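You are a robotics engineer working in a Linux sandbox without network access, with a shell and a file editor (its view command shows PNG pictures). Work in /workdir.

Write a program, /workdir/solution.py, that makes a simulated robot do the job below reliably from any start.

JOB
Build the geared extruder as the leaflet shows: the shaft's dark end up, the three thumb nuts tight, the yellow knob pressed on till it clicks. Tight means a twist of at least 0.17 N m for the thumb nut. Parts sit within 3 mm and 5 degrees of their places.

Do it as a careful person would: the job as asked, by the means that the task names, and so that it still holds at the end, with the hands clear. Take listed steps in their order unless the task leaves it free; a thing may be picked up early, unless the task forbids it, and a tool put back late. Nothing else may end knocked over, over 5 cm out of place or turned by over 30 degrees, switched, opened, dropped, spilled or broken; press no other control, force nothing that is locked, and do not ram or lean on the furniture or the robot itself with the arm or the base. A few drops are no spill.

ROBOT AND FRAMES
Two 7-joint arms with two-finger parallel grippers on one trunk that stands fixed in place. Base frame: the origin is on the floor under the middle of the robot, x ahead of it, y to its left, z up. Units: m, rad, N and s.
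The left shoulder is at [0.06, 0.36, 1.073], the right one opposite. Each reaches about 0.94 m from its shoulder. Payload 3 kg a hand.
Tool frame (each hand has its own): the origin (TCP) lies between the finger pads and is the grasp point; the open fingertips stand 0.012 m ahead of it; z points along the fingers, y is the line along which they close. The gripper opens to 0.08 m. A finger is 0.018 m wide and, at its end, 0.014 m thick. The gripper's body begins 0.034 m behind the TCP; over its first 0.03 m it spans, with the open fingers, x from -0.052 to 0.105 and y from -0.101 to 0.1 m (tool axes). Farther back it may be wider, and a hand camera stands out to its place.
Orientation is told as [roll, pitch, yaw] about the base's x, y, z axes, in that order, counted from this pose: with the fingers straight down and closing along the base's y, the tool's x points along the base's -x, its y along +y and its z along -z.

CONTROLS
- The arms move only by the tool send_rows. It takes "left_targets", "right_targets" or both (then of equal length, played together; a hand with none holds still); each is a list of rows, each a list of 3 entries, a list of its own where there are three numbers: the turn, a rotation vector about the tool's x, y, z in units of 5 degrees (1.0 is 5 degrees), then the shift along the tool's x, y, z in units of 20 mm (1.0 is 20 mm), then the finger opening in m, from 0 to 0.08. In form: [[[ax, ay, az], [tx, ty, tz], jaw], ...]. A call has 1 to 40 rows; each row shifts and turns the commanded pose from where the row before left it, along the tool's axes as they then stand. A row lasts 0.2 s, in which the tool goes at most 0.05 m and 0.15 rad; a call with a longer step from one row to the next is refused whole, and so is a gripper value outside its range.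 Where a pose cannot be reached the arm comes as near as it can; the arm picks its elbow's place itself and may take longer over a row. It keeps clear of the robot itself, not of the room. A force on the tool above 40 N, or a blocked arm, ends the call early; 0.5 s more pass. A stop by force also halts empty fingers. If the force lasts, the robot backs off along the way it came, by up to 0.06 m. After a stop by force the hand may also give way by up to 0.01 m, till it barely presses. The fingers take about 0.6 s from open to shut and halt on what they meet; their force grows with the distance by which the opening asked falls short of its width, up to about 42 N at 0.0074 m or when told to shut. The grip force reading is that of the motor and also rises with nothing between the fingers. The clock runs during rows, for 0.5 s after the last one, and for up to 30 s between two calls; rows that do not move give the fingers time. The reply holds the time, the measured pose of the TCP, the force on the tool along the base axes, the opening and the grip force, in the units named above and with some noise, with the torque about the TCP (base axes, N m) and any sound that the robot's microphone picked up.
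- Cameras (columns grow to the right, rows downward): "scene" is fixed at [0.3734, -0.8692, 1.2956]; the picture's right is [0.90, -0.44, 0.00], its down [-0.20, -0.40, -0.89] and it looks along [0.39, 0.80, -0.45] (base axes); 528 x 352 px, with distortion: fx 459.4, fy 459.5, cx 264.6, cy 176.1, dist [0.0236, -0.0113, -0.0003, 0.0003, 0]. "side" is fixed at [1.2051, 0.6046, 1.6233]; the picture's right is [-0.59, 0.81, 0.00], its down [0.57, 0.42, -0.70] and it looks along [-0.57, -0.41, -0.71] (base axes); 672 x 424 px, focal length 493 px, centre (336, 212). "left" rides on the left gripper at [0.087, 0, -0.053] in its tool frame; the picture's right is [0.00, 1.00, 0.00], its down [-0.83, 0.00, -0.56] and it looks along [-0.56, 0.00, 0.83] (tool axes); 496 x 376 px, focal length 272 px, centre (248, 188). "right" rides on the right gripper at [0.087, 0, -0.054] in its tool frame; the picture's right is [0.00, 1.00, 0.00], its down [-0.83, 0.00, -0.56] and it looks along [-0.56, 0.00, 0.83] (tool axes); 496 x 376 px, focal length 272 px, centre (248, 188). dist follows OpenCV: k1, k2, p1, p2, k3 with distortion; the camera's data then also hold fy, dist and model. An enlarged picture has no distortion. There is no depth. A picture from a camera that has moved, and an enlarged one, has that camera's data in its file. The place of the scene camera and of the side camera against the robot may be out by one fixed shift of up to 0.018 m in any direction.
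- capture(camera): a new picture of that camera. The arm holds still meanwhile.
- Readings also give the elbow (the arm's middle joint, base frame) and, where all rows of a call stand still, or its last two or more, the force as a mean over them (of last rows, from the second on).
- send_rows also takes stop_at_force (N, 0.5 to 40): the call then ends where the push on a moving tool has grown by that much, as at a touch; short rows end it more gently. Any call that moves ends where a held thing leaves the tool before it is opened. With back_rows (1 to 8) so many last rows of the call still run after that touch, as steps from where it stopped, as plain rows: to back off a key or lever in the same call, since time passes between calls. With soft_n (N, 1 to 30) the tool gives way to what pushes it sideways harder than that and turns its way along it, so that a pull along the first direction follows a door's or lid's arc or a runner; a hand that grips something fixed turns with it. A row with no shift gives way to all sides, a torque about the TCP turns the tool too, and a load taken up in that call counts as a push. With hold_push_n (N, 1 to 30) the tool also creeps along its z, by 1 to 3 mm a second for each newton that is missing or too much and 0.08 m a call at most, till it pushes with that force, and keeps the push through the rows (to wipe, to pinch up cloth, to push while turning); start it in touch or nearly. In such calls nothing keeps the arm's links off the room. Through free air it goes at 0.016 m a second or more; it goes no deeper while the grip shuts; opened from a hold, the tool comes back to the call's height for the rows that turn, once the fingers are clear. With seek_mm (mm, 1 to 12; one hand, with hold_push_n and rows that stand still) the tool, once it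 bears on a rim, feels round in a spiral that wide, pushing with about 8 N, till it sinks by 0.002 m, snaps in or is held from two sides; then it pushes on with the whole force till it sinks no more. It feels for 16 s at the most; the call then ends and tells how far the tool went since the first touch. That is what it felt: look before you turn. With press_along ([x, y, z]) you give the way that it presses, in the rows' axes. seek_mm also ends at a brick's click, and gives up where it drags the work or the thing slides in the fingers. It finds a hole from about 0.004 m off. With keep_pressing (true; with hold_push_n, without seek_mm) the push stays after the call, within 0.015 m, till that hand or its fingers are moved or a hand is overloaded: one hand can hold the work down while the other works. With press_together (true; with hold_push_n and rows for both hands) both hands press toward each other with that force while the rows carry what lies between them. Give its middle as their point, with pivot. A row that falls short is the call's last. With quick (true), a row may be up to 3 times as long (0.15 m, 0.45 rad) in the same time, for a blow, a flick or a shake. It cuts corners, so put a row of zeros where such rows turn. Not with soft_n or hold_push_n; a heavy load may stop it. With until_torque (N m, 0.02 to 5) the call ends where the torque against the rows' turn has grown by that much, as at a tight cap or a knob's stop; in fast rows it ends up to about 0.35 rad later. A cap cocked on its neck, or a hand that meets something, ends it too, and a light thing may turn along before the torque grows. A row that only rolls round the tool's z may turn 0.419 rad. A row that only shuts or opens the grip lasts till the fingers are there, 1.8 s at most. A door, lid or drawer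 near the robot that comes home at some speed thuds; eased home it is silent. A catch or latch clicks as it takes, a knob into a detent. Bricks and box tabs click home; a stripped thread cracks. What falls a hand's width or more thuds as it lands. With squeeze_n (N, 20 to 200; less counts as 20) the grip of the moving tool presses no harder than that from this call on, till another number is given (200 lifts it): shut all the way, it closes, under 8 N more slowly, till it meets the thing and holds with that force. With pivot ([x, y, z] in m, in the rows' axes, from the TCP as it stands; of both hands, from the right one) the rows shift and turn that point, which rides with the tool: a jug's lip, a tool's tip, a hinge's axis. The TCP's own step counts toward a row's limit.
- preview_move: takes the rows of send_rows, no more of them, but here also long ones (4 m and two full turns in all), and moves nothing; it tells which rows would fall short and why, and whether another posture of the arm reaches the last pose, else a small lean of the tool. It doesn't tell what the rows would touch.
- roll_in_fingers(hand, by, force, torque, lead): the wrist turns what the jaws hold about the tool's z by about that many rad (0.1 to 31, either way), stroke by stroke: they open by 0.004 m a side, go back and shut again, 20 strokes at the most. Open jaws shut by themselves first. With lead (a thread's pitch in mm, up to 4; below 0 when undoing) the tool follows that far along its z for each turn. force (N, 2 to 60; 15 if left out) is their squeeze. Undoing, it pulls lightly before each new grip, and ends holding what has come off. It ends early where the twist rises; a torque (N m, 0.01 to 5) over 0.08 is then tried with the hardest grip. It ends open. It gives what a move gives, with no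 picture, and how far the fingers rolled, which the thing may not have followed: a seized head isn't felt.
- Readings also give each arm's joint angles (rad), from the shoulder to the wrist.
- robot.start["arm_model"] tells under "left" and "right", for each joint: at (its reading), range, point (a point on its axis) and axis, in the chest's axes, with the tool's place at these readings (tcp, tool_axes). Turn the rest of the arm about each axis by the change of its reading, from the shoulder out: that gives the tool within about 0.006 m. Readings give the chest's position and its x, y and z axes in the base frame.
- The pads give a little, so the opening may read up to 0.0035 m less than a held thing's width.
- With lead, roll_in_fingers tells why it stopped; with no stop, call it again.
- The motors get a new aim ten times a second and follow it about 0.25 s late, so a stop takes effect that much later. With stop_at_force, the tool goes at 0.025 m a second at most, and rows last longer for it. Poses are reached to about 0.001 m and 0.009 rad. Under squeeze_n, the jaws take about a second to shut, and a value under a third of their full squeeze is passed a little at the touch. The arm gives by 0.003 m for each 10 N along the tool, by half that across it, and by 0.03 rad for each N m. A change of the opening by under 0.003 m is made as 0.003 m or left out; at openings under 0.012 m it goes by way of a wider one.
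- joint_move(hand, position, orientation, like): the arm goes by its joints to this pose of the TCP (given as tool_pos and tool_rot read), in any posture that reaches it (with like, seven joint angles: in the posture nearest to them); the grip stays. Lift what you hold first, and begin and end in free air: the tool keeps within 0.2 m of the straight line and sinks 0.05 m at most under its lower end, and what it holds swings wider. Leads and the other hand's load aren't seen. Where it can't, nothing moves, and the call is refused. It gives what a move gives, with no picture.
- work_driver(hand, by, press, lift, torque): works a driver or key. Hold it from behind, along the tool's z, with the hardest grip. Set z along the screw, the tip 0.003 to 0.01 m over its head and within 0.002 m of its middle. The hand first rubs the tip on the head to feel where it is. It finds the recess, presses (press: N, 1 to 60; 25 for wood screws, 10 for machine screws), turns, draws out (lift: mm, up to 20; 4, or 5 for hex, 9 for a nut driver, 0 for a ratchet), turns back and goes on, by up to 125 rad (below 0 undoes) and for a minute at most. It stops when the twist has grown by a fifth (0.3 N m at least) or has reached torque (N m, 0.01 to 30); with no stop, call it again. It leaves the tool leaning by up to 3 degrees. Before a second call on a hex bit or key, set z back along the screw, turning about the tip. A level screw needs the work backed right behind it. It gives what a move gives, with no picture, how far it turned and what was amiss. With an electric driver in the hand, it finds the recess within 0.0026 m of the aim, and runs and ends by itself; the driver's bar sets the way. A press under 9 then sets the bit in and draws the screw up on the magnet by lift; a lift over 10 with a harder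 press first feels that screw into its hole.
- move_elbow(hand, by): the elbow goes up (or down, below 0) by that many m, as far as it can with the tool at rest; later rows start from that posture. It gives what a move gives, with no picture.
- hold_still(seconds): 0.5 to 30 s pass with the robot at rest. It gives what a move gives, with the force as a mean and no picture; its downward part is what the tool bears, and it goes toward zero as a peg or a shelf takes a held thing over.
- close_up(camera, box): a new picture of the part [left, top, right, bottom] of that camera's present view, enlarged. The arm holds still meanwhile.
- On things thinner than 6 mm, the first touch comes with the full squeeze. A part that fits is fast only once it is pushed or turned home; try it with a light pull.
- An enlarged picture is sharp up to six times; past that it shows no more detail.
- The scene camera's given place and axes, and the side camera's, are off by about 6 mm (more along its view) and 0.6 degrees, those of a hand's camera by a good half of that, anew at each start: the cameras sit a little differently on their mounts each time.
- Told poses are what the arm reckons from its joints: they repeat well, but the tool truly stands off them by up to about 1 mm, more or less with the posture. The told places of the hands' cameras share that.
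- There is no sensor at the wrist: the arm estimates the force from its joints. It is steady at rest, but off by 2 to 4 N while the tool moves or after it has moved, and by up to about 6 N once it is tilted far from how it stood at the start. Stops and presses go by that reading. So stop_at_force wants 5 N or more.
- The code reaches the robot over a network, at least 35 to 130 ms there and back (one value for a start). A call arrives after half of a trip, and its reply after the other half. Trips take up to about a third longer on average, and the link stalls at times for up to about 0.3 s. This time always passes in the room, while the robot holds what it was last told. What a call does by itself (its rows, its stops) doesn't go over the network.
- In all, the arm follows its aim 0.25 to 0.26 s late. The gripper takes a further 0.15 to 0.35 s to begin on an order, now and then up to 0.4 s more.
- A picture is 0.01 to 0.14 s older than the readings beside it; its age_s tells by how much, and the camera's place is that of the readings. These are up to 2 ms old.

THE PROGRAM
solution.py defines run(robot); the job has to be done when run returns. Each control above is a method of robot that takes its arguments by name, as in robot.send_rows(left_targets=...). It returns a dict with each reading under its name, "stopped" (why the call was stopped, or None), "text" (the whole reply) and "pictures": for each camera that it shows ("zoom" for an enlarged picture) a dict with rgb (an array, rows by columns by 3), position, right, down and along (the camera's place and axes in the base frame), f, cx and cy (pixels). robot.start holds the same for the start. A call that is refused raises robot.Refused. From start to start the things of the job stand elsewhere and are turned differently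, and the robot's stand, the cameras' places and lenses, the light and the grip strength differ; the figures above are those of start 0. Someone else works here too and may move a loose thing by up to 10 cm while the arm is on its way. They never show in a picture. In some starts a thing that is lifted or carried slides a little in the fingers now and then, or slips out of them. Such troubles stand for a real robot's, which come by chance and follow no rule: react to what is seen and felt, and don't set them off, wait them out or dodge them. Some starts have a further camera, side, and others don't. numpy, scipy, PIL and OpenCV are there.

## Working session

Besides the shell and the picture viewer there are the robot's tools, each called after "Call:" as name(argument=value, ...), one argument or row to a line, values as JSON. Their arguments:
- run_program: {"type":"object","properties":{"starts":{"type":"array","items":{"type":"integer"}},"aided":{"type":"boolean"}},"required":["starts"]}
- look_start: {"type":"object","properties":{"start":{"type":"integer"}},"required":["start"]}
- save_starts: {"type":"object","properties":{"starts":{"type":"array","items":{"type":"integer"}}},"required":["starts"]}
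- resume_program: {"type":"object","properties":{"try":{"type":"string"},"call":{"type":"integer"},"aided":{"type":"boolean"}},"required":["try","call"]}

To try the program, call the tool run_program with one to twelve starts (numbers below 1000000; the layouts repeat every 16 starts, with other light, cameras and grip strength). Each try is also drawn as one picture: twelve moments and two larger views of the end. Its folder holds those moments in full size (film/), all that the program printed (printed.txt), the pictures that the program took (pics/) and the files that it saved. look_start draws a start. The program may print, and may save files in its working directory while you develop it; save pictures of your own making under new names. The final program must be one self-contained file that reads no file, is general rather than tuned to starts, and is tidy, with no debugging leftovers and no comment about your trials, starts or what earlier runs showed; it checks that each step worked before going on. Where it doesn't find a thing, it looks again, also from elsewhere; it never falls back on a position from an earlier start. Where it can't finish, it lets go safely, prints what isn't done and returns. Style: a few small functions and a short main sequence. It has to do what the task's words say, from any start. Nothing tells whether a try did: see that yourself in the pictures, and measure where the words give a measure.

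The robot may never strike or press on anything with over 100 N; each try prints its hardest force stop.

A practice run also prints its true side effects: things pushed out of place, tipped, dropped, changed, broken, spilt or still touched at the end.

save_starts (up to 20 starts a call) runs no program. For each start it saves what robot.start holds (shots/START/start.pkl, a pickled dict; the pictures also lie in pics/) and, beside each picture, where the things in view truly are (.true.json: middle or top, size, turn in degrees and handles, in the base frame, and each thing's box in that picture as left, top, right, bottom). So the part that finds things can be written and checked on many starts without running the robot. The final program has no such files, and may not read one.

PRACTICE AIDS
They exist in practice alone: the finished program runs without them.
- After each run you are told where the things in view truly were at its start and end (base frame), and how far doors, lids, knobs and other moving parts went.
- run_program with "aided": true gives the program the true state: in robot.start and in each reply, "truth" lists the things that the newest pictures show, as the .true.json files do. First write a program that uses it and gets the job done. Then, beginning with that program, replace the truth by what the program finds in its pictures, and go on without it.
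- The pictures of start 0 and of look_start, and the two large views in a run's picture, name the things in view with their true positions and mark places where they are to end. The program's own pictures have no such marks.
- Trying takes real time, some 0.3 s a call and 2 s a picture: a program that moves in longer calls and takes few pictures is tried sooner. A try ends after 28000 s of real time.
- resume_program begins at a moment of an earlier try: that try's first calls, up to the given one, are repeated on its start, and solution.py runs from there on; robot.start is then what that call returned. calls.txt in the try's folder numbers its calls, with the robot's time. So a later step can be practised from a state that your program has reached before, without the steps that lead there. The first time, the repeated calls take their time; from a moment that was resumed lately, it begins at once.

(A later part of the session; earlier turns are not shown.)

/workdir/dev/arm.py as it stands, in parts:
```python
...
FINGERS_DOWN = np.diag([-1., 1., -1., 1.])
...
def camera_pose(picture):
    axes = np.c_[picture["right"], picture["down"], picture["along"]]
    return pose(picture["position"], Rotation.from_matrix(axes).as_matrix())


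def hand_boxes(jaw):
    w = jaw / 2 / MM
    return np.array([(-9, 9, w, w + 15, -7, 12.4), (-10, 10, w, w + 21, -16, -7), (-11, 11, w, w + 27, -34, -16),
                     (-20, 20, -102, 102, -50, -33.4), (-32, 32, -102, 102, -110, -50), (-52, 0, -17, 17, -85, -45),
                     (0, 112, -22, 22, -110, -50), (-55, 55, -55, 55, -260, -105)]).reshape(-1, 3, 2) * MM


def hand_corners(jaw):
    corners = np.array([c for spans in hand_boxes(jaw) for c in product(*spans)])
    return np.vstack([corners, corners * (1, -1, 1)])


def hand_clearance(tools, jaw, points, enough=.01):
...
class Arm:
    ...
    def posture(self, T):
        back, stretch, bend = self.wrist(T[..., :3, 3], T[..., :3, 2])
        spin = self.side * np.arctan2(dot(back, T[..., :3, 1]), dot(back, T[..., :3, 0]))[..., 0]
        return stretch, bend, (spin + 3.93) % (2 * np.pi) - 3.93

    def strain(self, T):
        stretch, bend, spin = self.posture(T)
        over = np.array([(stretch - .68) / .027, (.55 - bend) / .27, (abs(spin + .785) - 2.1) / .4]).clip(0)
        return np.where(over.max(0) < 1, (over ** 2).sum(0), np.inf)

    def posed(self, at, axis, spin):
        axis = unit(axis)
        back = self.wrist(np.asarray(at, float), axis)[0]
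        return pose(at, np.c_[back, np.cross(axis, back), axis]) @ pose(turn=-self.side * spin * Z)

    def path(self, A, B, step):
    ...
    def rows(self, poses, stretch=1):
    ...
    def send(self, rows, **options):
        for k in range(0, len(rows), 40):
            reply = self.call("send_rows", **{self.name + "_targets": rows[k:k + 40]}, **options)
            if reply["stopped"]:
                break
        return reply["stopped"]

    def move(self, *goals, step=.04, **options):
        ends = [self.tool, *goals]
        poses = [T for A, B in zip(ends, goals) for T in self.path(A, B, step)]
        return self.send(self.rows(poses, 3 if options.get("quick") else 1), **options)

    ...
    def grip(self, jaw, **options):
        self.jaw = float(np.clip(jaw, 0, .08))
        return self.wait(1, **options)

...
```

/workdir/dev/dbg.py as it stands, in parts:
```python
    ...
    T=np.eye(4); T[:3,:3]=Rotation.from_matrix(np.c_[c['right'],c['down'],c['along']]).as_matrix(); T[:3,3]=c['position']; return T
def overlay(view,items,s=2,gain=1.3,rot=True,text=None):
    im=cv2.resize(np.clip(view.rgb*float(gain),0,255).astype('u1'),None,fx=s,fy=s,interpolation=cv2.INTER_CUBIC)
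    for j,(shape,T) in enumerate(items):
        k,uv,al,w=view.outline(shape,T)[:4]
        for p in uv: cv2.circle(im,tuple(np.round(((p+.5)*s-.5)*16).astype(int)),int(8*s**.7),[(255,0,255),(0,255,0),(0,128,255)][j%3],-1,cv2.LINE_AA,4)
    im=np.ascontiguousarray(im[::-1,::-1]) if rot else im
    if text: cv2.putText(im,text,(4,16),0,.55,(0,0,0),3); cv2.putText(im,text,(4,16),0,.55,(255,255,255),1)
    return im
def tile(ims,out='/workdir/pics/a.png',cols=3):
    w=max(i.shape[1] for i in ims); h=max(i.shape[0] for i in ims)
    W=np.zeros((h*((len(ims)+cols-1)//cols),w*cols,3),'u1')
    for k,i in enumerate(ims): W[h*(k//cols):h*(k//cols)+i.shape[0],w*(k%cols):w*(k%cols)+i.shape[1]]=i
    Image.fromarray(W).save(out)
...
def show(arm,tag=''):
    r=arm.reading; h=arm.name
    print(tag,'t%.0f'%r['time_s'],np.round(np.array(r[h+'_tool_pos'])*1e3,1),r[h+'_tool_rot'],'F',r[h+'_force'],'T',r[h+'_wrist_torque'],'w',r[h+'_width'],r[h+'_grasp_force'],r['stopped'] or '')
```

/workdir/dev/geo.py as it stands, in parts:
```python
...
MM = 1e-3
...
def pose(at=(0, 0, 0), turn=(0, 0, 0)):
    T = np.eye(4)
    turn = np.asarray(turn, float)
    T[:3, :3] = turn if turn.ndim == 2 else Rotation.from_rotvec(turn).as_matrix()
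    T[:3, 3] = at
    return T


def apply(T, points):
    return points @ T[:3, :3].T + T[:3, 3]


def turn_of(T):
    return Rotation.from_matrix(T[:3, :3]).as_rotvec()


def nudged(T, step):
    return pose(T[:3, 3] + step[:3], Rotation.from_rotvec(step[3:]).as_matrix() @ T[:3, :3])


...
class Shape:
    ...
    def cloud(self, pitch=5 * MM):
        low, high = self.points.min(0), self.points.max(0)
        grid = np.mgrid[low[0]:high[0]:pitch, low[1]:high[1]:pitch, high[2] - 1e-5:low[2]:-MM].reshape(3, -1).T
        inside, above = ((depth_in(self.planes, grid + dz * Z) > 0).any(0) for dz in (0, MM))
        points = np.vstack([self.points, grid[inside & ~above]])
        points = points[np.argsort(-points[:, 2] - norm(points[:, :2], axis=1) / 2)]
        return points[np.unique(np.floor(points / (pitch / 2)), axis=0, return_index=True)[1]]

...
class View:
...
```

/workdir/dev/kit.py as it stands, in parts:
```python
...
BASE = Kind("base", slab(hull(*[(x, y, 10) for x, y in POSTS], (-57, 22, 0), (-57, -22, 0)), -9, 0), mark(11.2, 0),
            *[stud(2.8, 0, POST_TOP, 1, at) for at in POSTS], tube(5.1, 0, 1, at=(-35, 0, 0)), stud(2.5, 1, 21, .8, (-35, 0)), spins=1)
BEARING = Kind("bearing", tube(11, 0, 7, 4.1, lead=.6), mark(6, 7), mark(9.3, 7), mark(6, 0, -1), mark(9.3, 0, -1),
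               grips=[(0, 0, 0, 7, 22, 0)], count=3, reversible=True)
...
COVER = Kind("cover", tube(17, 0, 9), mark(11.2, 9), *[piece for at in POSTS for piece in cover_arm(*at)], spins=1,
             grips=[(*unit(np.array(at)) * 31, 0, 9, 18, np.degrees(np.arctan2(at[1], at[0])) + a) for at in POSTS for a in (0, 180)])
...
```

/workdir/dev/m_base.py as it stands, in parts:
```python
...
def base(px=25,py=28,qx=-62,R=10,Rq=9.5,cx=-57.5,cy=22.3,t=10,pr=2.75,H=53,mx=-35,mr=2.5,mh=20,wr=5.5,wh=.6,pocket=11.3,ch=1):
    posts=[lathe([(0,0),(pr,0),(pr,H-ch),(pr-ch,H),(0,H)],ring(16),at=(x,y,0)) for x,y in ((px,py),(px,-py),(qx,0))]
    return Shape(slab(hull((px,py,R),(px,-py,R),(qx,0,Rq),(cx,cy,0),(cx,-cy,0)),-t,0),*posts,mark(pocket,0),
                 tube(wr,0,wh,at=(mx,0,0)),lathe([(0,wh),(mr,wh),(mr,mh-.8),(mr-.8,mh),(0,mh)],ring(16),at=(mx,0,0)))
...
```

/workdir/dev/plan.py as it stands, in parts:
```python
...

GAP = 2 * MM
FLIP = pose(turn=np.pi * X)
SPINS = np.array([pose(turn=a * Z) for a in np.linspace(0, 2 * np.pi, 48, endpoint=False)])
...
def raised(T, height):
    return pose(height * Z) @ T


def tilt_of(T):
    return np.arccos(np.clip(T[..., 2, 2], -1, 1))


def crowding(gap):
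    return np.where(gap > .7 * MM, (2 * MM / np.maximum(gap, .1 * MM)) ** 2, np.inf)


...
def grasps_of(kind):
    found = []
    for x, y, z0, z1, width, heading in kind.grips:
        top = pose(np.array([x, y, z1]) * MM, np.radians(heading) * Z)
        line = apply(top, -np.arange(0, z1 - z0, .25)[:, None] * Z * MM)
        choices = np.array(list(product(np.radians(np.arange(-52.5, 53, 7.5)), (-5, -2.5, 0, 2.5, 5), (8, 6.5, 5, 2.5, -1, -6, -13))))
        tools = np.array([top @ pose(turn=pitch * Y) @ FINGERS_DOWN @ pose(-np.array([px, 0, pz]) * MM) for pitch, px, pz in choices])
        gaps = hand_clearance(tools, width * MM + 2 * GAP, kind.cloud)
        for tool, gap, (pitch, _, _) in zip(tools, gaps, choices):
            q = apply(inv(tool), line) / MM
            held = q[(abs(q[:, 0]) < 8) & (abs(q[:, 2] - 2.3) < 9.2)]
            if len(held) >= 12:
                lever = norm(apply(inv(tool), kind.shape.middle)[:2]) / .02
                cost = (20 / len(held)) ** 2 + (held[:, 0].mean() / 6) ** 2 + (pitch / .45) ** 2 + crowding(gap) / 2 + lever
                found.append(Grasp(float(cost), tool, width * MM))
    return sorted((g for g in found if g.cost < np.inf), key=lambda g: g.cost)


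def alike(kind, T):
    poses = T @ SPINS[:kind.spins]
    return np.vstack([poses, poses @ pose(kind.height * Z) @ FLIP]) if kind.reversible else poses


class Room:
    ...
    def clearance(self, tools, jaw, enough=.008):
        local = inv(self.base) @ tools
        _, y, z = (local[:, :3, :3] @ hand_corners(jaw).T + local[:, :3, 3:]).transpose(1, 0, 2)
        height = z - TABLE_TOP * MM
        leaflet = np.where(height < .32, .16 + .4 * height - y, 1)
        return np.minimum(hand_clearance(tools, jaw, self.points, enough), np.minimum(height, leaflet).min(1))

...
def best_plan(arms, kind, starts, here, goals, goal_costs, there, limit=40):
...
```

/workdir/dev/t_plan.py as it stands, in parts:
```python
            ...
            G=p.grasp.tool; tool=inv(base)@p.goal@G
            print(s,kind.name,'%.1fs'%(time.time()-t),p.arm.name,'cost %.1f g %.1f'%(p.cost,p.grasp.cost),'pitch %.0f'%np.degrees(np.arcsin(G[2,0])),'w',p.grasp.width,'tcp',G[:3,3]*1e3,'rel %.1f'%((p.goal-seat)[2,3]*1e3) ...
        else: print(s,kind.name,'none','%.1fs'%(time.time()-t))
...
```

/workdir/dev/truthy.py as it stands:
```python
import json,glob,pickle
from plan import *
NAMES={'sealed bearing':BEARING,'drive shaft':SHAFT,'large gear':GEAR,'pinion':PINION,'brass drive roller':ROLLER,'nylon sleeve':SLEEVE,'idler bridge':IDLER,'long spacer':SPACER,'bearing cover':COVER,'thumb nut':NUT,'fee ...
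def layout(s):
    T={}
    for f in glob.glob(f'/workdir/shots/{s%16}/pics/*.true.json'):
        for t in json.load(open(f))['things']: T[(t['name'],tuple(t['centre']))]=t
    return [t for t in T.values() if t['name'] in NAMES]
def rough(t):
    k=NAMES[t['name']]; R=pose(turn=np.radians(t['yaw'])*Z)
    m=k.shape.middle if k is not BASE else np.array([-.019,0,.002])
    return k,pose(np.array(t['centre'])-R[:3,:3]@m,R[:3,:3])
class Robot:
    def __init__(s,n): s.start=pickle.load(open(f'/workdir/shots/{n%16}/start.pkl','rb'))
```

```bash
cd /workdir/dev; python3 - <<'E'
s=open('plan.py').read()
s=s.replace("choices = np.array(list(product(np.radians(np.arange(-52.5, 53, 7.5)), (-5, -2.5, 0, 2.5, 5), (8, 6.5, 5, 2.5, -1, -6, -13))))",
"choices = list(product(np.radians(PITCHES), np.arange(-6, 7, 1.5 if kind is BEARING else 3), DEPTHS[kind is not BEARING:]))")
s=s.replace("GAP = 2 * MM\n","GAP = 1.8 * MM\nPITCHES = [0] + [sign * a for a in (4, 8, 12, 16, 22, 29, 36, 44, 52) for sign in (1, -1)]\nDEPTHS = (9, 8, 7, 5.5, 3, -1, -6, -13)\n")
s=s.replace("(abs(q[:, 2] - 2.3) < 9.2)]","(abs(q[:, 2] - 2.5) < 9.5)]")
open('plan.py','w').write(s)
E
cat > bench.py <<'E'
from plan import *
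from scipy.optimize import least_squares
from dbg import trace  #D

CUBE = np.array(list(product((-1, 1), repeat=3)))
COARSE = (4, 4, 3, 3, 2, 2, 1, 1, 1, .5, .5, .5, .25, .25, .25, .12, .12)
FINE = COARSE[5:]
LEANS = np.array([pose(turn=a * Z) @ pose(turn=p * Y) @ FINGERS_DOWN for a, p in product(np.radians(range(0, 360, 15)), np.radians(range(-20, 56, 5)))])


class Thing:
    def __init__(self, kind, T):
        self.kind, self.T, self.seated = kind, T, False

    @property
    def middle(self):
        return apply(self.T, self.kind.shape.middle)

    def extent(self, margin):
        return (apply(self.T, self.kind.cloud[::7])[:, None] + margin * CUBE).reshape(-1, 3)


def fingers(jaw):
    return Shape(*[box(*(spans * [[1], [side], [1]] / MM).ravel()) for spans in hand_boxes(jaw)[:4] for side in (1, -1)], spacing=50)


def lookouts(arm, target, distance):
    tools = LEANS.copy()
    cameras = tools @ arm.mount
    tools[:, :3, 3] = target - distance * cameras[:, :3, 2] - cameras[:, :3, 3]
    return tools[arm.strain(tools) < np.inf]


class Bench:
    def __init__(self, robot):
        self.arms = [Arm(robot, "left"), Arm(robot, "right")]
        self.base, self.things = None, []

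    def room(self, near, without=None):
        return Room(self.base.T, [t for t in self.things if t is not without], near)

    def move_base(self, T):
        for thing in self.things:
            if thing.seated:
                thing.T = T @ inv(self.base.T) @ thing.T
        self.base.T = T

    def travel(self, arm, goal, load=np.zeros((0, 3))):
        for other in self.arms:
            if other is not arm and abs(other.tool[1, 3]) < .4 or other is not arm and other.tool[0, 3] > .6:
                self.travel_alone(other, other.posed([.5, .45 * other.side, 1.02], -Z, other.posture(other.tool)[2]))
        return self.travel_alone(arm, goal, load)

    def travel_alone(self, arm, goal, load=np.zeros((0, 3))):
        points = np.vstack([hand_corners(arm.jaw), load])
        floor = self.base.T[2, 3] + .09 if self.base else .9
        way = [raised(T, max(0, floor - apply(T, points)[:, 2].min())) for T in [arm.tool, *arm.path(arm.tool, goal, .06)]]
        rise, drop = (arm.path(A, B, .04) if norm(A - B) > .005 else [] for A, B in ((arm.tool, way[0]), (way[-1], goal)))
        return arm.send(arm.rows(rise + way + way[-1:] * bool(drop) + drop, 3), quick=True)

    def view(self, arm, points):
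        picture = arm.picture(points)
        view = View(picture, camera_pose(picture) @ arm.trim)
        view.tool = camera_pose(picture) @ inv(arm.mount)
        view.blockers = [(fingers(arm.width), view.tool)]
        return view

    def measure(self, thing, views, spread, blurs=FINE):
        others = [(t.kind.shape, t.T) for t in [self.base, *self.things] if t is not thing and norm(t.middle - thing.middle) < .09]
        T, score = fit(views, thing.kind.shape, thing.T, spread, blurs, others)
        trace(thing, views, T, score, others)  #D
        return T, score

    def calibrate(self, arm):
        tools = lookouts(arm, self.base.middle, .2)
        tools = tools[(self.room(self.base.middle).clearance(tools, .08, .03) > .025) & ((tools @ arm.mount)[:, 2, 2] < -.7)]
        chosen = [tools[np.argmin(arm.posture(tools)[2])]]
        while len(chosen) < 5:
            apart = np.min([norm((tools - T)[:, :3, 0], axis=1) + 2 * norm((tools - T)[:, :3, 2], axis=1) for T in chosen], 0)
            chosen.append(tools[np.argmax(apart - .2 * arm.strain(tools))])
        chosen.sort(key=lambda T: arm.posture(T)[2], reverse=bool(arm.posture(arm.tool)[2] > -.8))
        sights = []
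        for tool in chosen:
            self.travel(arm, tool)
            view = self.view(arm, self.base.extent(.006))
            T, score = self.measure(self.base, [view], (.006, .03), COARSE)
            if score > .5:
                sights.append((view.T, inv(view.T) @ T))

        def misses(x):
            seen = [camera @ pose(x[:3], x[3:6]) @ base for camera, base in sights]
            mean = nudged(self.base.T, x[6:])
            return np.concatenate([np.r_[(T - mean)[:3, 3] / .0005, turn_of(T @ inv(mean)) / .002] for T in seen] + [x[:3] / .003, x[3:6] / .006])

        x = least_squares(misses, np.zeros(12), x_scale=MM, loss="soft_l1").x
        print('  calibration', arm.name, x[:3] / MM, np.degrees(x[3:6]), 'base', x[6:9] / MM, np.degrees(x[9:]), 'rms', misses(x)[:-6].reshape(-1, 6).std(0) * np.repeat([.5, .115], 3))  #D
        arm.trim = arm.trim @ pose(x[:3], x[3:6])
        self.move_base(nudged(self.base.T, x[6:]))
E
cat >> dbg.py <<'E'
COUNT=[0]
def trace(thing,views,T,score,others=(),tag=''):
    import geo as G
    COUNT[0]+=1; v=views[-1]; v.others=others
    name='f%03d_%s'%(COUNT[0],thing.kind.name.split()[-1])
    print('    %s score %.2f moved %s turned %s at %s tilt %.1f'%(name,score,np.round((T-thing.T)[:3,3]*1e3,2),np.round(np.degrees(G.turn_of(T@np.linalg.inv(thing.T))),1),np.round(T[:3,3]*1e3,1),np.degrees(np.arccos(min(1,T[2,2])))))
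    Image.fromarray(overlay(v,[(thing.kind.shape,T)],s=1,text=name+' %.2f'%score,others=others)).save(name+'.jpg',quality=90)
class Spy:
    def __init__(s,robot,verbose=True): s.robot=robot; s.start=robot.start; s.Refused=robot.Refused; s.n=0; s.last=robot.start; s.verbose=verbose
    def __getattr__(s,name):
        def f(**kw):
            r=getattr(s.robot,name)(**kw); s.n+=1
            if 'time_s' in r: s.last=r
            if r.get('stopped'): print('    [call %d stopped: %s]'%(s.n,r['stopped']))
            return r
        return f
E
sed -i 's/def overlay(view,items,s=2,gain=1.3,rot=True,text=None):/def overlay(view,items,s=2,gain=1.3,rot=True,text=None,others=()):/; s/view.outline(shape,T)\[:4\]/view.outline(shape,T,others)[:4]/' dbg.py
cat > /workdir/solution.py <<'E'
import sys,time; sys.path.insert(0,'/workdir/dev')
from dbg import *
from bench import *
from truthy import rough,NAMES
np.set_printoptions(precision=2,suppress=True,linewidth=150)
def run(robot):
    robot=Spy(robot); b=Bench(robot)
    L=robot.start['truth']; L=L['things'] if isinstance(L,dict) else L
    b.things=[Thing(*rough(t)) for t in L if t['name'] in NAMES and t['name']!='extruder base']
    cover=[t for t in b.things if t.kind is COVER][0]; b.base=Thing(BASE,pose([.795,cover.T[1,3]+.228,.798],-np.pi/2*Z))
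    for a in b.arms[::-1]: b.calibrate(a); show(a)
    pickle.dump(([a.trim for a in b.arms],b.base.T),open('cal.pkl','wb')); print('calls',robot.n)
    a=b.arms[0]; a.grip(.002)
    post=apply(b.base.T,np.array([-62,0,52.7])*MM)
    room=b.room(post); room.points=room.points[norm(room.points[:,:2]-post[:2],axis=1)>.005]
    first=True
    for (x,y,z0,z1) in [(0,60,-30,-36),(15,60,-30,-46),(18,60,-30,-50),(20,60,-30,-55),(22,60,-30,-60),(25,60,-30,-66),(-18,60,-30,-50),(-21,60,-30,-58),(-24,60,-30,-66),(40,0,-36,-80),(55,0,-36,-80),(68,0,-36,-80),(85,0,-36,-70),(-42,0,-36,-60),(-42,25,-36,-75),(55,20,-36,-80)]:
        tools=LEANS.copy(); tools[:,:3,3]=post-tools[:,:3,:3]@np.array([x,y,z1])*MM
        up=tools.copy(); up[:,:3,3]-=tools[:,:3,2]*(z0-z1)*MM
        gap=np.minimum(room.clearance(tools,.002),room.clearance(up,.002)); tip=np.array([hand_clearance(np.array([raised(T,h) for h in (.02,.04,.06)]),.002,post[None]).min() for T in up])
        cost=a.strain(tools)+a.strain(up)+crowding(gap-.003)+crowding(tip-.002)+(np.pi-tilt_of(tools))*10+.1*norm((tools-a.tool)[:,:3,0],axis=1); k=np.argmin(cost)
        if cost[k]==np.inf: print('no pose',x,y); continue
        b.travel(a,raised(up[k],.012)); a.move(up[k]); a.move(tools[k],step=.001,stop_at_force=5)
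        print('probe',x,y,'post top in tool',apply(inv(a.tool),post)*1e3,'tilt %.0f'%np.degrees(np.pi-tilt_of(tools[k])),a.reading['stopped'] and 'touch'); a.move(up[k],raised(up[k],.02))
E
```

```text
(no output)
```

Call:
run_program(
  starts=[7],
  aided=true,
)

```text
start 7: the program ran to its end; ended at 163 s after 76 calls; force stops 0; side effects: none; picture: runs/009_start7/film.png
truly, at the start (base frame, m): sealed bearing middle [0.745, 0.125, 0.758], turned -90.0 degrees; sealed bearing middle [0.745, 0.185, 0.758], turned -90.0 degrees; sealed bearing middle [0.745, 0.245, 0.758], turned -90.0 degrees; drive shaft middle [0.745, 0.305, 0.78], turned -90.0 degrees; large gear middle [0.82, 0.21, 0.763], turned -90.0 degrees; pinion middle [0.702, -0.047, 0.758], turned 72.0 degrees; brass drive roller middle [0.658, 0.276, 0.746], turned -65.0 degrees; nylon sleeve middle [0.855, 0.295, 0.759], turned -90.0 degrees; idler bridge middle [0.699, -0.248, 0.767], turned -6.0 degrees; long spacer middle [0.718, 0.089, 0.767], turned -95.0 degrees; bearing cover middle [0.835, -0.224, 0.763], turned -90.0 degrees; thumb nut middle [0.914, -0.315, 0.756], turned -174.0 degrees; thumb nut middle [0.709, -0.35, 0.756], turned -168.0 degrees; thumb nut middle [0.662, -0.396, 0.747], turned 5.0 degrees; feed knob middle [0.795, -0.134, 0.757], turned 124.0 degrees
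truly, at the end (base frame, m): sealed bearing middle [0.745, 0.125, 0.758], turned -90.0 degrees; sealed bearing middle [0.745, 0.185, 0.758], turned -90.0 degrees; sealed bearing middle [0.745, 0.245, 0.758], turned -90.0 degrees; drive shaft middle [0.745, 0.305, 0.78], turned -90.0 degrees; large gear middle [0.82, 0.21, 0.763], turned -90.0 degrees; pinion middle [0.702, -0.047, 0.758], turned 72.0 degrees; brass drive roller middle [0.658, 0.276, 0.746], turned -65.0 degrees; nylon sleeve middle [0.855, 0.295, 0.759], turned -90.0 degrees; idler bridge middle [0.699, -0.248, 0.767], turned -6.0 degrees; long spacer middle [0.718, 0.089, 0.767], turned -95.0 degrees; bearing cover middle [0.835, -0.224, 0.763], turned -90.0 degrees; thumb nut middle [0.914, -0.315, 0.756], turned -174.0 degrees; thumb nut middle [0.709, -0.35, 0.756], turned -168.0 degrees; thumb nut middle [0.662, -0.396, 0.747], turned 5.0 degrees; feed knob middle [0.795, -0.134, 0.757], turned 124.0 degrees; extruder base middle [0.795, 0.004, 0.8], turned -89.0 degrees
1 -11.3 799.7] tilt 0.2
    f007_base score 0.79 moved [2.21 3.01 3.9 ] turned [-0.1  0.1 -0. ] at [797.6 -12.1 801.7] tilt 0.0
    f008_base score 0.75 moved [ 0.05 -4.81  2.23] turned [-0.1 -0.1 -0.1] at [795.4 -19.9 800.1] tilt 0.2
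    f009_base score 0.73 moved [ 0.65 -3.45  3.61] turned [ 0.1  0.2 -0. ] at [796.  -18.5 801.4] tilt 0.2
    f010_base score 0.76 moved [-3.22 -1.93  3.05] turned [ 0.3 -0.  -0.1] at [792.1 -17.  800.9] tilt 0.3
  calibration left [-3.62 -2.45  3.04] [0.03 0.05 0.19] base [ 0.24  0.17 -0.04] [ 0.01 -0.01 -0.2 ] rms [0.14 0.13 0.2  0.09 0.08 0.07]
 t32 [775.7  16.8 932.9] [-0.005, 0.436, 2.614] F [0.9, -0.7, -0.3] T [0.11, -0.07, 0.09] w 0.08 0.1 
calls 22
probe 0 60 post top in tool [ -0.58  60.05 -33.88] tilt 0 None
    [call 30 stopped: stopped in row 11 (left hand): the force on the tool changed by as much as was asked; the commanded pose now lies on the row's line, as far along as the tool got]
probe 15 60 post top in tool [ 14.64  59.49 -33.93] tilt 0 touch
    [call 34 stopped: stopped in row 10 (left hand): the force on the tool changed by as much as was asked; the commanded pose now lies on the row's line, as far along as the tool got]
probe 18 60 post top in tool [ 17.83  59.4  -35.53] tilt 0 touch
probe 20 60 post top in tool [ 20.56  59.77 -54.8 ] tilt 0 None
probe 22 60 post top in tool [ 21.8   60.64 -60.26] tilt 0 None
probe 25 60 post top in tool [ 24.86  59.62 -67.45] tilt 0 None
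    [call 50 stopped: stopped in row 10 (left hand): the force on the tool changed by as much as was asked; the commanded pose now lies on the row's line, as far along as the tool got]
probe -18 60 post top in tool [-18.12  59.66 -35.34] tilt 0 touch
probe -21 60 post top in tool [-21.24  59.75 -58.29] tilt 0 None
probe -24 60 post top in tool [-24.84  60.4  -66.25] tilt 0 None
no pose 40 0
no pose 55 0
no pose 68 0
    [call 62 stopped: stopped in row 24 (left hand): the force on the tool changed by as much as was asked; the commanded pose now lies on the row's line, as far along as the tool got]
probe 85 0 post top in tool [ 84.32  -0.97 -56.55] tilt 0 touch
    [call 66 stopped: stopped in row 12 (left hand): the force on the tool changed by as much as was asked; the commanded pose now lies on the row's line, as far along as the tool got]
probe -42 0 post top in tool [-42.3    0.11 -44.8 ] tilt 0 touch
probe -42 25 post top in tool [-42.04  24.96 -76.37] tilt 0 None
probe 55 20 post top in tool [ 55.29  19.52 -80.64] tilt 0 None
```

```bash
cd /workdir/dev; python3 - <<'E'
s=open('arm.py').read()
a=s.index("    return np.array([(-9, 9, w"); b=s.index("def hand_corners")
s=s[:a]+'''    return np.array([(-9, 9, w, w + 15, -7, 12.4), (-10, 10, w, w + 21, -16, -7), (-11, 11, w, w + 27, -34, -16),
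                     (-17.5, 17.5, -102, 102, -55, -33.8), (-30, 30, -102, 102, -110, -55), (-52, -28, -18, 18, -85, -44.5),
                     (0, 70, -17, 17, -110, -60), (70, 112, -22, 22, -90, -50), (-55, 55, -55, 55, -260, -105)]).reshape(-1, 3, 2) * MM


'''+s[b:]
open('arm.py','w').write(s)
E
cat > work.py <<'E'
from bench import *
from dbg import show  #D

Seat = namedtuple("Seat", "kind at entry drops on_shaft")
STEPS = [Seat(BEARING, (0, 0, -5), 0, (1, 2, 3, 4), False),
         Seat(SHAFT, (0, 0, -5), 2, (0,), False),
         Seat(GEAR, (0, 0, 2), SHAFT_TOP, (0, 3, 6), True),
         Seat(PINION, (-35, 0, 1), 21, (0, 2, 4), False),
         Seat(ROLLER, (0, 0, 18), SHAFT_TOP, (0, 3, 6, 10), True),
         Seat(SLEEVE, (0, 0, 29), SHAFT_TOP, (0, 3, 6), True),
         Seat(SPACER, (-62, 0, 0), POST_TOP, (0, 3, 6), False),
         Seat(IDLER, (24, 0, 0), POST_TOP, (0, 3, 6), False),
         Seat(BEARING, (19.7, 0, 18.4), 27.9, (6, 6.75, 7.5), False),
         Seat(COVER, (0, 0, 36.6), POST_TOP, (0, 2, 4), False),
         Seat(BEARING, (0, 0, 40.6), SHAFT_TOP, (1, 2, 3, 4), True),
         *[Seat(NUT, (*at, 45.6), POST_TOP, (5,), False) for at in POSTS],
         Seat(KNOB, (0, 0, 49), SHAFT_TOP, (0,), True)]
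HOVER = 80


def nearest(poses, T):
    return poses[np.argmin(norm((poses - T)[:, :3, :3], axis=(1, 2)))]


def seat_pose(bench, seat):
    return bench.base.T @ pose(np.array(seat.at) * MM)


def plan_to_seat(bench, thing, T, seat, limit=40):
    home = seat_pose(bench, seat)
    goals = np.vstack([raised(home @ SPINS[:thing.kind.spins], h * MM) for h in seat.drops])
    costs = np.repeat(np.linspace(0, 1.4, len(seat.drops)) ** 2, thing.kind.spins)
    return best_plan(bench.arms, thing.kind, alike(thing.kind, T), bench.room(T[:3, 3], thing), goals, costs, bench.room(home[:3, 3], thing), limit)


def free_spot(bench, thing):
    spots = apply(bench.base.T, np.array([(x, -150, TABLE_TOP) for x in range(-160, 161, 10)]) * MM)
    taken = np.vstack([apply(t.T, t.kind.cloud) for t in [bench.base, *bench.things] if t is not thing])
    space = norm(spots[:, None, :2] - taken[:, :2], axis=2).min(1)
    return spots[np.argmax(np.minimum(space, .05 + thing.kind.shape.radius) - .1 * abs(spots[:, 1]))]


def plan_to_table(bench, thing, spot):
    goals, costs = [], []
    for tilt, cost in [(0, 0)]:
        for sign in (1, -1)[:1 + (tilt > 0)]:
            leaning = pose(turn=np.radians(sign * tilt) * Y)
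            leaning[2, 3] = -apply(leaning, thing.kind.cloud)[:, 2].min()
            goals += list(pose(spot) @ SPINS @ leaning)
            costs += [cost] * len(SPINS)
    return best_plan(bench.arms, thing.kind, alike(thing.kind, thing.T), bench.room(thing.middle, thing), np.array(goals), np.array(costs), bench.room(spot, thing))


def choose_plan(bench, thing, seat):
    direct = plan_to_seat(bench, thing, thing.T, seat)
    if direct and direct.cost < 6:
        return direct, True
    spot = free_spot(bench, thing)
    later, first = plan_to_seat(bench, thing, pose(spot), seat), plan_to_table(bench, thing, spot)
    print('   costs', [p and round(p.cost, 1) for p in (direct, later, first)])  #D
    if first and later and (not direct or later.cost + first.cost / 2 + 2 < direct.cost):
        return first, False
    return direct, True


def glide(arm, goal, careful=(), force=8):
    start, poses, left = arm.tool, [], (arm.tool - goal)[2, 3]
    while left > 0:
        left -= MM if any(-2 * MM < left - h < 5 * MM for h in careful) else 4 * MM
        poses.append(raised(goal, max(left, 0)))
    return arm.send(arm.rows(poses), stop_at_force=force)


def pick(bench, thing, plan):
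    arm, grasp = plan.arm, plan.grasp
    arm.jaw = min(.08, grasp.width + .04)
    bench.travel(arm, raised(plan.start @ grasp.tool, .04))
    thing.T, score = bench.measure(thing, [bench.view(arm, thing.extent(.005))], (.002, .05))
    start = nearest(alike(thing.kind, thing.T), plan.start)
    tool, room = start @ grasp.tool, bench.room(thing.middle, thing)
    jaws = np.minimum(.08, grasp.width + 2 * GAP + np.arange(4) * 2 * MM)
    arm.jaw = float(jaws[np.argmax([min(room.clearance(tool[None], jaw)[0], 2 * MM) + jaw / 100 for jaw in jaws])])
    arm.move(raised(tool, .03))
    glide(arm, tool, [0])
    print('   at grasp', (arm.tool - tool)[:3, 3] / MM, np.degrees(turn_of(arm.tool @ inv(tool))))  #D
    arm.grip(0)
    show(arm, '   gripped')  #D
    held = inv(arm.tool) @ start
    arm.move(raised(arm.tool, .02), step=.004, stop_at_force=25)
    return held


def check_hold(bench, arm, thing, held):
    thing.T = arm.tool @ held
    view = bench.view(arm, thing.extent(.004))
    thing.T = view.tool @ held
    thing.T, score = bench.measure(thing, [view], (.0006, .03))
    print('   in hand', (inv(view.tool) @ thing.T - held)[:3, 3] / MM, 'tool', (inv(view.tool) @ thing.T)[:3, 3] / MM)  #D
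    return nearest(alike(thing.kind, inv(view.tool) @ thing.T), held)


def release(arm, width):
    arm.grip(width + 2 * GAP)
    arm.move(raised(arm.tool, .03), step=.004, stop_at_force=15)


def set_down(bench, thing, plan, held):
    arm = plan.arm
    bench.travel(arm, raised(plan.goal, .02) @ inv(held), apply(held, thing.kind.cloud))
    glide(arm, raised(plan.goal, -.0005) @ inv(held), [0])
    thing.T = arm.tool @ held
    release(arm, plan.grasp.width)


def insert(bench, thing, plan, held, seat):
    arm, local = plan.arm, inv(bench.base.T) @ plan.goal
    bench.travel(arm, raised(plan.goal, HOVER * MM - local[2, 3]) @ inv(held), apply(held, thing.kind.cloud))
    held = check_hold(bench, arm, thing, held)
    view = bench.view(arm, bench.base.extent(.004))
    bench.move_base(bench.measure(bench.base, [view], (.002, .01))[0])
    goal, entry = bench.base.T @ local, seat.entry * MM - local[2, 3]
    lean = np.zeros(3)
    if seat.on_shaft:
        shaft = next(t for t in bench.things if t.kind is SHAFT)
        shaft.T = bench.measure(shaft, [view], (.0002, .03))[0]
        lean = (apply(shaft.T, SHAFT.height * Z) - apply(bench.base.T, SHAFT_TOP * MM * Z)) * (1, 1, 0)
        print('   shaft lean', lean / MM)  #D
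    tool = goal @ inv(held)
    arm.move(pose(lean) @ raised(tool, (HOVER - 4) * MM - local[2, 3]))
    stopped = glide(arm, pose(lean) @ raised(tool, max(0, entry - 4 * MM)), [4 * MM])
    print('   entered', (arm.tool - tool)[:3, 3] / MM, np.degrees(turn_of(arm.tool @ inv(tool))), arm.reading[arm.name + '_force'])  #D
    if not stopped:
        stopped = glide(arm, tool, [0])
    print('   lowered', (arm.tool - tool)[:3, 3] / MM, np.degrees(turn_of(arm.tool @ inv(tool))), arm.reading[arm.name + '_force'], 'base z %.1f' % ((inv(bench.base.T) @ arm.tool @ held)[2, 3] / MM))  #D
    release(arm, plan.grasp.width)
    thing.T, thing.seated = raised(goal, seat.at[2] * MM - local[2, 3]), True
    view = bench.view(arm, thing.extent(.01))
    T, score = bench.measure(thing, [view], (.002, .05), COARSE[2:])
    print('   seated at', (inv(bench.base.T) @ T)[:3, 3] / MM)  #D


def mount(bench, seat):
    thing = min((t for t in bench.things if t.kind is seat.kind and not t.seated), key=lambda t: norm(t.middle - bench.base.middle))
    while True:
        plan, direct = choose_plan(bench, thing, seat)
        G = plan.grasp.tool; tl = inv(bench.base.T) @ plan.goal @ G  #D
        print(thing.kind.name, 'direct' if direct else 'staging', plan.arm.name, 'cost %.1f' % plan.cost, 'pitch %.0f' % np.degrees(np.arcsin(G[2, 0])), 'tcp', G[:3, 3] / MM, 'z %.1f' % ((inv(bench.base.T) @ plan.goal)[2, 3] / MM), 'closing %.0f' % np.degrees(np.arctan2(tl[1, 1], tl[0, 1])), 'call', plan.arm.robot.n)  #D
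        held = pick(bench, thing, plan)
        if direct:
            return insert(bench, thing, plan, held, seat)
        set_down(bench, thing, plan, held)
E
cat >> dbg.py <<'E'
def checkpoint(b,robot,name):
    pickle.dump(dict(call=robot.n,trims=[a.trim for a in b.arms],mounts=[a.mount for a in b.arms],lens=[a.lens for a in b.arms],jaws=[a.jaw for a in b.arms],base=b.base.T,things=[(t.kind.name,t.T,t.seated) for t in b.things],last=robot.last),open('ck_%s.pkl'%name,'wb'))
    print('== checkpoint',name,'call',robot.n,'t %.0f'%robot.last['time_s'])
E
cat > /workdir/solution.py <<'E'
import sys,time; sys.path.insert(0,'/workdir/dev')
from dbg import *
from work import *
from truthy import rough,NAMES
np.set_printoptions(precision=2,suppress=True,linewidth=150)
def run(robot):
    sys.stdout=open('log.txt','w',buffering=1)
    robot=Spy(robot); b=Bench(robot)
    L=robot.start['truth']; L=L['things'] if isinstance(L,dict) else L
    b.things=[Thing(*rough(t)) for t in L if t['name'] in NAMES and t['name']!='extruder base']
    cover=[t for t in b.things if t.kind is COVER][0]; b.base=Thing(BASE,pose([.795,cover.T[1,3]+.228,.798],-np.pi/2*Z))
    for a in b.arms[::-1]: b.calibrate(a)
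    for i,seat in enumerate(STEPS[:4]):
        checkpoint(b,robot,i); mount(b,seat)
    checkpoint(b,robot,i+1)
E
```

```text
(no output)
```

Call:
run_program(
  starts=[7,8],
  aided=true,
)

```text
start 7: the program ran to its end; ended at 142 s after 82 calls; force stops 0; side effects: none; picture: runs/010_start7/film.png
truly, at the start (base frame, m): sealed bearing middle [0.745, 0.125, 0.758], turned -90.0 degrees; sealed bearing middle [0.745, 0.185, 0.758], turned -90.0 degrees; sealed bearing middle [0.745, 0.245, 0.758], turned -90.0 degrees; drive shaft middle [0.745, 0.305, 0.78], turned -90.0 degrees; large gear middle [0.82, 0.21, 0.763], turned -90.0 degrees; pinion middle [0.702, -0.047, 0.758], turned 72.0 degrees; brass drive roller middle [0.658, 0.276, 0.746], turned -65.0 degrees; nylon sleeve middle [0.855, 0.295, 0.759], turned -90.0 degrees; idler bridge middle [0.699, -0.248, 0.767], turned -6.0 degrees; long spacer middle [0.718, 0.089, 0.767], turned -95.0 degrees; bearing cover middle [0.835, -0.224, 0.763], turned -90.0 degrees; thumb nut middle [0.914, -0.315, 0.756], turned -174.0 degrees; thumb nut middle [0.709, -0.35, 0.756], turned -168.0 degrees; thumb nut middle [0.662, -0.396, 0.747], turned 5.0 degrees; feed knob middle [0.795, -0.134, 0.757], turned 124.0 degrees
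truly, at the end (base frame, m): sealed bearing middle [0.796, -0.015, 0.8], turned 53.0 degrees; sealed bearing middle [0.745, 0.185, 0.758], turned -90.0 degrees; sealed bearing middle [0.745, 0.245, 0.758], turned -90.0 degrees; drive shaft middle [0.795, -0.016, 0.823], turned -46.0 degrees; large gear middle [0.795, -0.016, 0.811], turned -76.0 degrees; pinion middle [0.796, 0.02, 0.808], turned 28.0 degrees; brass drive roller middle [0.658, 0.276, 0.746], turned -65.0 degrees; nylon sleeve middle [0.855, 0.295, 0.759], turned -90.0 degrees; idler bridge middle [0.699, -0.248, 0.767], turned -6.0 degrees; long spacer middle [0.718, 0.089, 0.767], turned -95.0 degrees; bearing cover middle [0.835, -0.224, 0.763], turned -90.0 degrees; thumb nut middle [0.914, -0.315, 0.756], turned -174.0 degrees; thumb nut middle [0.709, -0.35, 0.756], turned -168.0 degrees; thumb nut middle [0.662, -0.396, 0.747], turned 5.0 degrees; feed knob middle [0.795, -0.134, 0.757], turned 124.0 degrees; extruder base middle [0.795, 0.004, 0.8], turned -90.0 degrees

start 8: the program did not end by itself; ended at 0 s after 0 calls; force stops 0; side effects: none; picture: runs/010_start8/film.png
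truly, at the start (base frame, m): sealed bearing middle [0.745, 0.025, 0.758], turned -90.0 degrees; sealed bearing middle [0.745, 0.085, 0.758], turned -90.0 degrees; sealed bearing middle [0.745, 0.145, 0.758], turned -90.0 degrees; drive shaft middle [0.745, 0.205, 0.78], turned -90.0 degrees; large gear middle [0.82, 0.11, 0.763], turned -90.0 degrees; pinion middle [0.765, -0.013, 0.758], turned -134.0 degrees; brass drive roller middle [0.661, 0.215, 0.745], turned 50.0 degrees; nylon sleeve middle [0.855, 0.195, 0.759], turned -90.0 degrees; idler bridge middle [0.785, -0.22, 0.767], turned -90.0 degrees; long spacer middle [0.724, -0.062, 0.767], turned -96.0 degrees; bearing cover middle [0.835, -0.324, 0.763], turned -90.0 degrees; thumb nut middle [0.781, -0.49, 0.747], turned 74.0 degrees; thumb nut middle [0.693, -0.382, 0.756], turned -107.0 degrees; thumb nut middle [0.653, -0.434, 0.747], turned -63.0 degrees; feed knob middle [0.699, -0.335, 0.757], turned -25.0 degrees; extruder base middle [0.795, -0.096, 0.8], turned -90.0 degrees
truly, at the end (base frame, m): sealed bearing middle [0.745, 0.025, 0.758], turned -90.0 degrees; sealed bearing middle [0.745, 0.085, 0.758], turned -90.0 degrees; sealed bearing middle [0.745, 0.145, 0.758], turned -90.0 degrees; drive shaft middle [0.745, 0.205, 0.78], turned -90.0 degrees; large gear middle [0.82, 0.11, 0.763], turned -90.0 degrees; pinion middle [0.765, -0.013, 0.758], turned -134.0 degrees; brass drive roller middle [0.661, 0.215, 0.745], turned 50.0 degrees; nylon sleeve middle [0.855, 0.195, 0.759], turned -90.0 degrees; idler bridge middle [0.785, -0.22, 0.767], turned -90.0 degrees; long spacer middle [0.724, -0.062, 0.767], turned -96.0 degrees; bearing cover middle [0.835, -0.324, 0.763],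 turned -90.0 degrees; thumb nut middle [0.781, -0.49, 0.747], turned 74.0 degrees; thumb nut middle [0.693, -0.382, 0.756], turned -107.0 degrees; thumb nut middle [0.653, -0.434, 0.747], turned -63.0 degrees; feed knob middle [0.699, -0.335, 0.757], turned -25.0 degrees; extruder base middle [0.795, -0.096, 0.8], turned -90.0 degrees
```

```bash
cd /workdir/runs; for s in 7 8; do grep -v '^    f0\(0.\|10\)_base' 010_start$s/log.txt | cut -c1-190; done
```

```text
  calibration right [2.52 0.12 9.57] [-0.   -0.28  0.15] base [ 0.61 -0.   -0.58] [ 0.1  -0.09 -0.05] rms [0.22 0.15 0.16 0.09 0.04 0.04]
  calibration left [-3.56 -2.31  3.24] [0.04 0.03 0.2 ] base [0.04 0.14 0.13] [-0.01 -0.01 -0.18] rms [0.22 0.31 0.36 0.07 0.09 0.05]
== checkpoint 0 call 22 t 30
   costs [np.float64(8.8), np.float64(7.7), np.float64(2.9)]
bearing direct left cost 8.8 pitch 16 tcp [-1.84  0.   16.89] z -1.0 closing 15 call 22
    f011_bearing score 0.64 moved [ 0.69  0.6  -0.73] turned [ 0.6 -0.3 -0.1] at [745.7 125.6 753.8] tilt 0.7
   at grasp [-0.28  0.35 -1.04] [ 0.08  0.08 -0.27]
   gripped t53 [744.2 124.3 769.8] [0.0, 0.267, 0.908] F [1.0, -1.0, -0.1] T [-0.01, 0.16, 0.02] w 0.0207 27.5 
    f012_bearing score 0.58 moved [-0.26 -0.44  0.05] turned [ 0.  -0.2  0. ] at [796.2 -15.7 877.3] tilt 0.7
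   in hand [-0.33  0.37 -0.16] tool [-6.43 -0.01 14.79]
    f013_base score 0.76 moved [-0.24  0.06 -0.01] turned [-0.1  0.   0.1] at [795.4 -14.8 797.5] tilt 0.1
   entered [-0.81 -0.05  0.57] [-0.08  0.16 -0.2 ] [0.7, -0.9, -0.1]
   lowered [0.09 0.85 0.07] [ 0.34 -0.15 -0.1 ] [1.2, -0.2, 0.6] base z -0.9
    f014_bearing score 0.70 moved [-0.19 -0.51  1.86] turned [ 1.8 -2.5  0.1] at [795.2 -15.3 794.4] tilt 3.2
   seated at [ 0.5  -0.19 -3.13]
== checkpoint 1 call 37 t 70
shaft direct left cost 1.5 pitch -16 tcp [-2.18  0.   47.85] z -5.0 closing 135 call 37
    f015_shaft score 0.59 moved [ 0.37 -0.02 -0.86] turned [ 1.  -0.1 -0.1] at [745.4 305.  748.1] tilt 1.0
   at grasp [ 0.03  0.46 -0.82] [-0.18  0.01  0.08]
   gripped t78 [745.2 306.8 795.3] [0.002, -0.265, -1.572] F [0.0, -0.4, 1.4] T [0.16, -0.04, 0.04] w 0.0078 27.3 
    f016_shaft score 0.68 moved [ 0.16 -0.19  0.38] turned [ 0.4 -0.1 -0. ] at [795.  -15.5 876.9] tilt 0.8
   in hand [-0.34 -0.02 -0.29] tool [10.26  0.06 45.7 ]
    f017_base score 0.74 moved [ 0.59 -0.51  0.15] turned [0.1 0.  0. ] at [796.  -15.3 797.7] tilt 0.1
   entered [0.31 0.05 4.17] [-0.2   0.25  0.25] [-0.6, -0.9, 0.0]
   lowered [ 0.21 -0.25 -0.13] [ 0.15 -0.1  -0.18] [2.0, -0.6, 1.2] base z -5.1
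    f018_shaft score 0.76 moved [ 1.   -0.42 -1.41] turned [ 0.5  0.5 -0.1] at [797.  -15.7 791.3] tilt 0.8
   seated at [ 0.42  1.   -6.41]
== checkpoint 2 call 52 t 94
large gear direct left cost 3.6 pitch -12 tcp [-1.66  0.   23.83] z 2.0 closing 172 call 52
    f019_gear score 0.62 moved [-0.61  0.5   0.68] turned [ 0.2  0.2 -0.2] at [819.4 210.5 755.7] tilt 0.2
   at grasp [ 0.68 -0.1  -0.22] [ 0.09  0.19 -0.09]
   gripped t103 [818.6 211.1 779.3] [0.002, -0.202, -0.398] F [1.3, -1.1, 0.6] T [0.15, -0.06, 0.08] w 0.0175 26.6 
    f020_gear score 0.40 moved [ 0.    0.01 -0.45] turned [-0.7  0.5  2.4] at [796.  -15.7 877.1] tilt 0.6
   in hand [0.09 0.01 0.44] tool [ 3.9  -0.25 23.76]
    f021_base score 0.71 moved [-0.34 -0.14  0.02] turned [ 0.  -0.1 -0. ] at [795.7 -15.5 797.7] tilt 0.2
    f022_shaft score 0.64 moved [ 0.02  0.13 -0.04] turned [-0.5  0.  -0.1] at [795.7 -15.3 792.7] tilt 0.4
   shaft lean [ 0.03  0.71 -0.  ]
   entered [ 0.39  1.06 51.24] [-0.22 -0.03 -0.01] [0.5, -1.6, -0.5]
    [call 64 stopped: stopped in row 16 (left hand): the force on the tool changed by as much as was asked; the commanded pose now lies on the row's line, as far along as the tool got]
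   lowered [-0.21 -0.34  4.54] [ 0.25 -0.23 -0.01] [-1.3, 0.0, 0.2] base z 6.5
    f023_gear score 0.41 moved [-0.07  0.31  3.61] turned [ 0.7 -3.4  1.2] at [795.6 -15.2 803.3] tilt 3.6
   seated at [-0.32 -0.06  5.61]
== checkpoint 3 call 67 t 119
pinion direct left cost 2.6 pitch -8 tcp [-0.97  0.   24.93] z 1.0 closing 128 call 67
    f024_pinion score 0.53 moved [ 0.6   0.44 -0.71] turned [ 0.3  0.9 -0.5] at [702.6 -46.7 748.3] tilt 1.0
   at grasp [-0.41 -0.38  0.07] [-0.1   0.17 -0.2 ]
   gripped t127 [701.5 -47.  773.2] [0.0, -0.12, -0.195] F [1.9, -1.0, 1.0] T [0.2, 0.02, 0.13] w 0.0129 26.9 
    f025_pinion score 0.37 moved [-0.33 -0.39  0.26] turned [ 0.3  0.1 -0.5] at [795.9  19.7 878.4] tilt 0.8
   in hand [-0.15 -0.5  -0.24] tool [ 1.86  0.03 24.61]
    f026_base score 0.72 moved [ 0.3  -0.03 -0.12] turned [-0.1  0.  -0. ] at [796.  -15.5 797.6] tilt 0.1
   entered [ 0.12  0.15 15.37] [-0.04  0.08  0.24] [0.2, -1.4, 0.2]
   lowered [ 0.12 -0.25 -0.03] [ 0.14 -0.14 -0.12] [0.9, 0.3, 0.1] base z 1.0
    f027_pinion score 0.38 moved [ 0.34 -0.22 -0.4 ] turned [-0.4  0.4  4.4] at [796.4  19.3 798.2] tilt 0.4
   seated at [-34.78   0.34   0.6 ]
== checkpoint 4 call 82 t 142grep: 010_start8/log.txt: No such file or directory
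```

```bash
cd /workdir/runs; cat 010_start8/printed.txt | tail -5; ls 010_start8; cd 010_start7; python3 - <<'E'
import sys; sys.path.insert(0,'/workdir/dev')
from dbg import *
import glob
F=sorted(glob.glob('f0*.jpg'))
tile([np.array(Image.open(f)) for f in F[10:18]+F[18:27:1]][:16],cols=4)
E
```

```text
film
film.png
pics
printed.txt
solution.py
```

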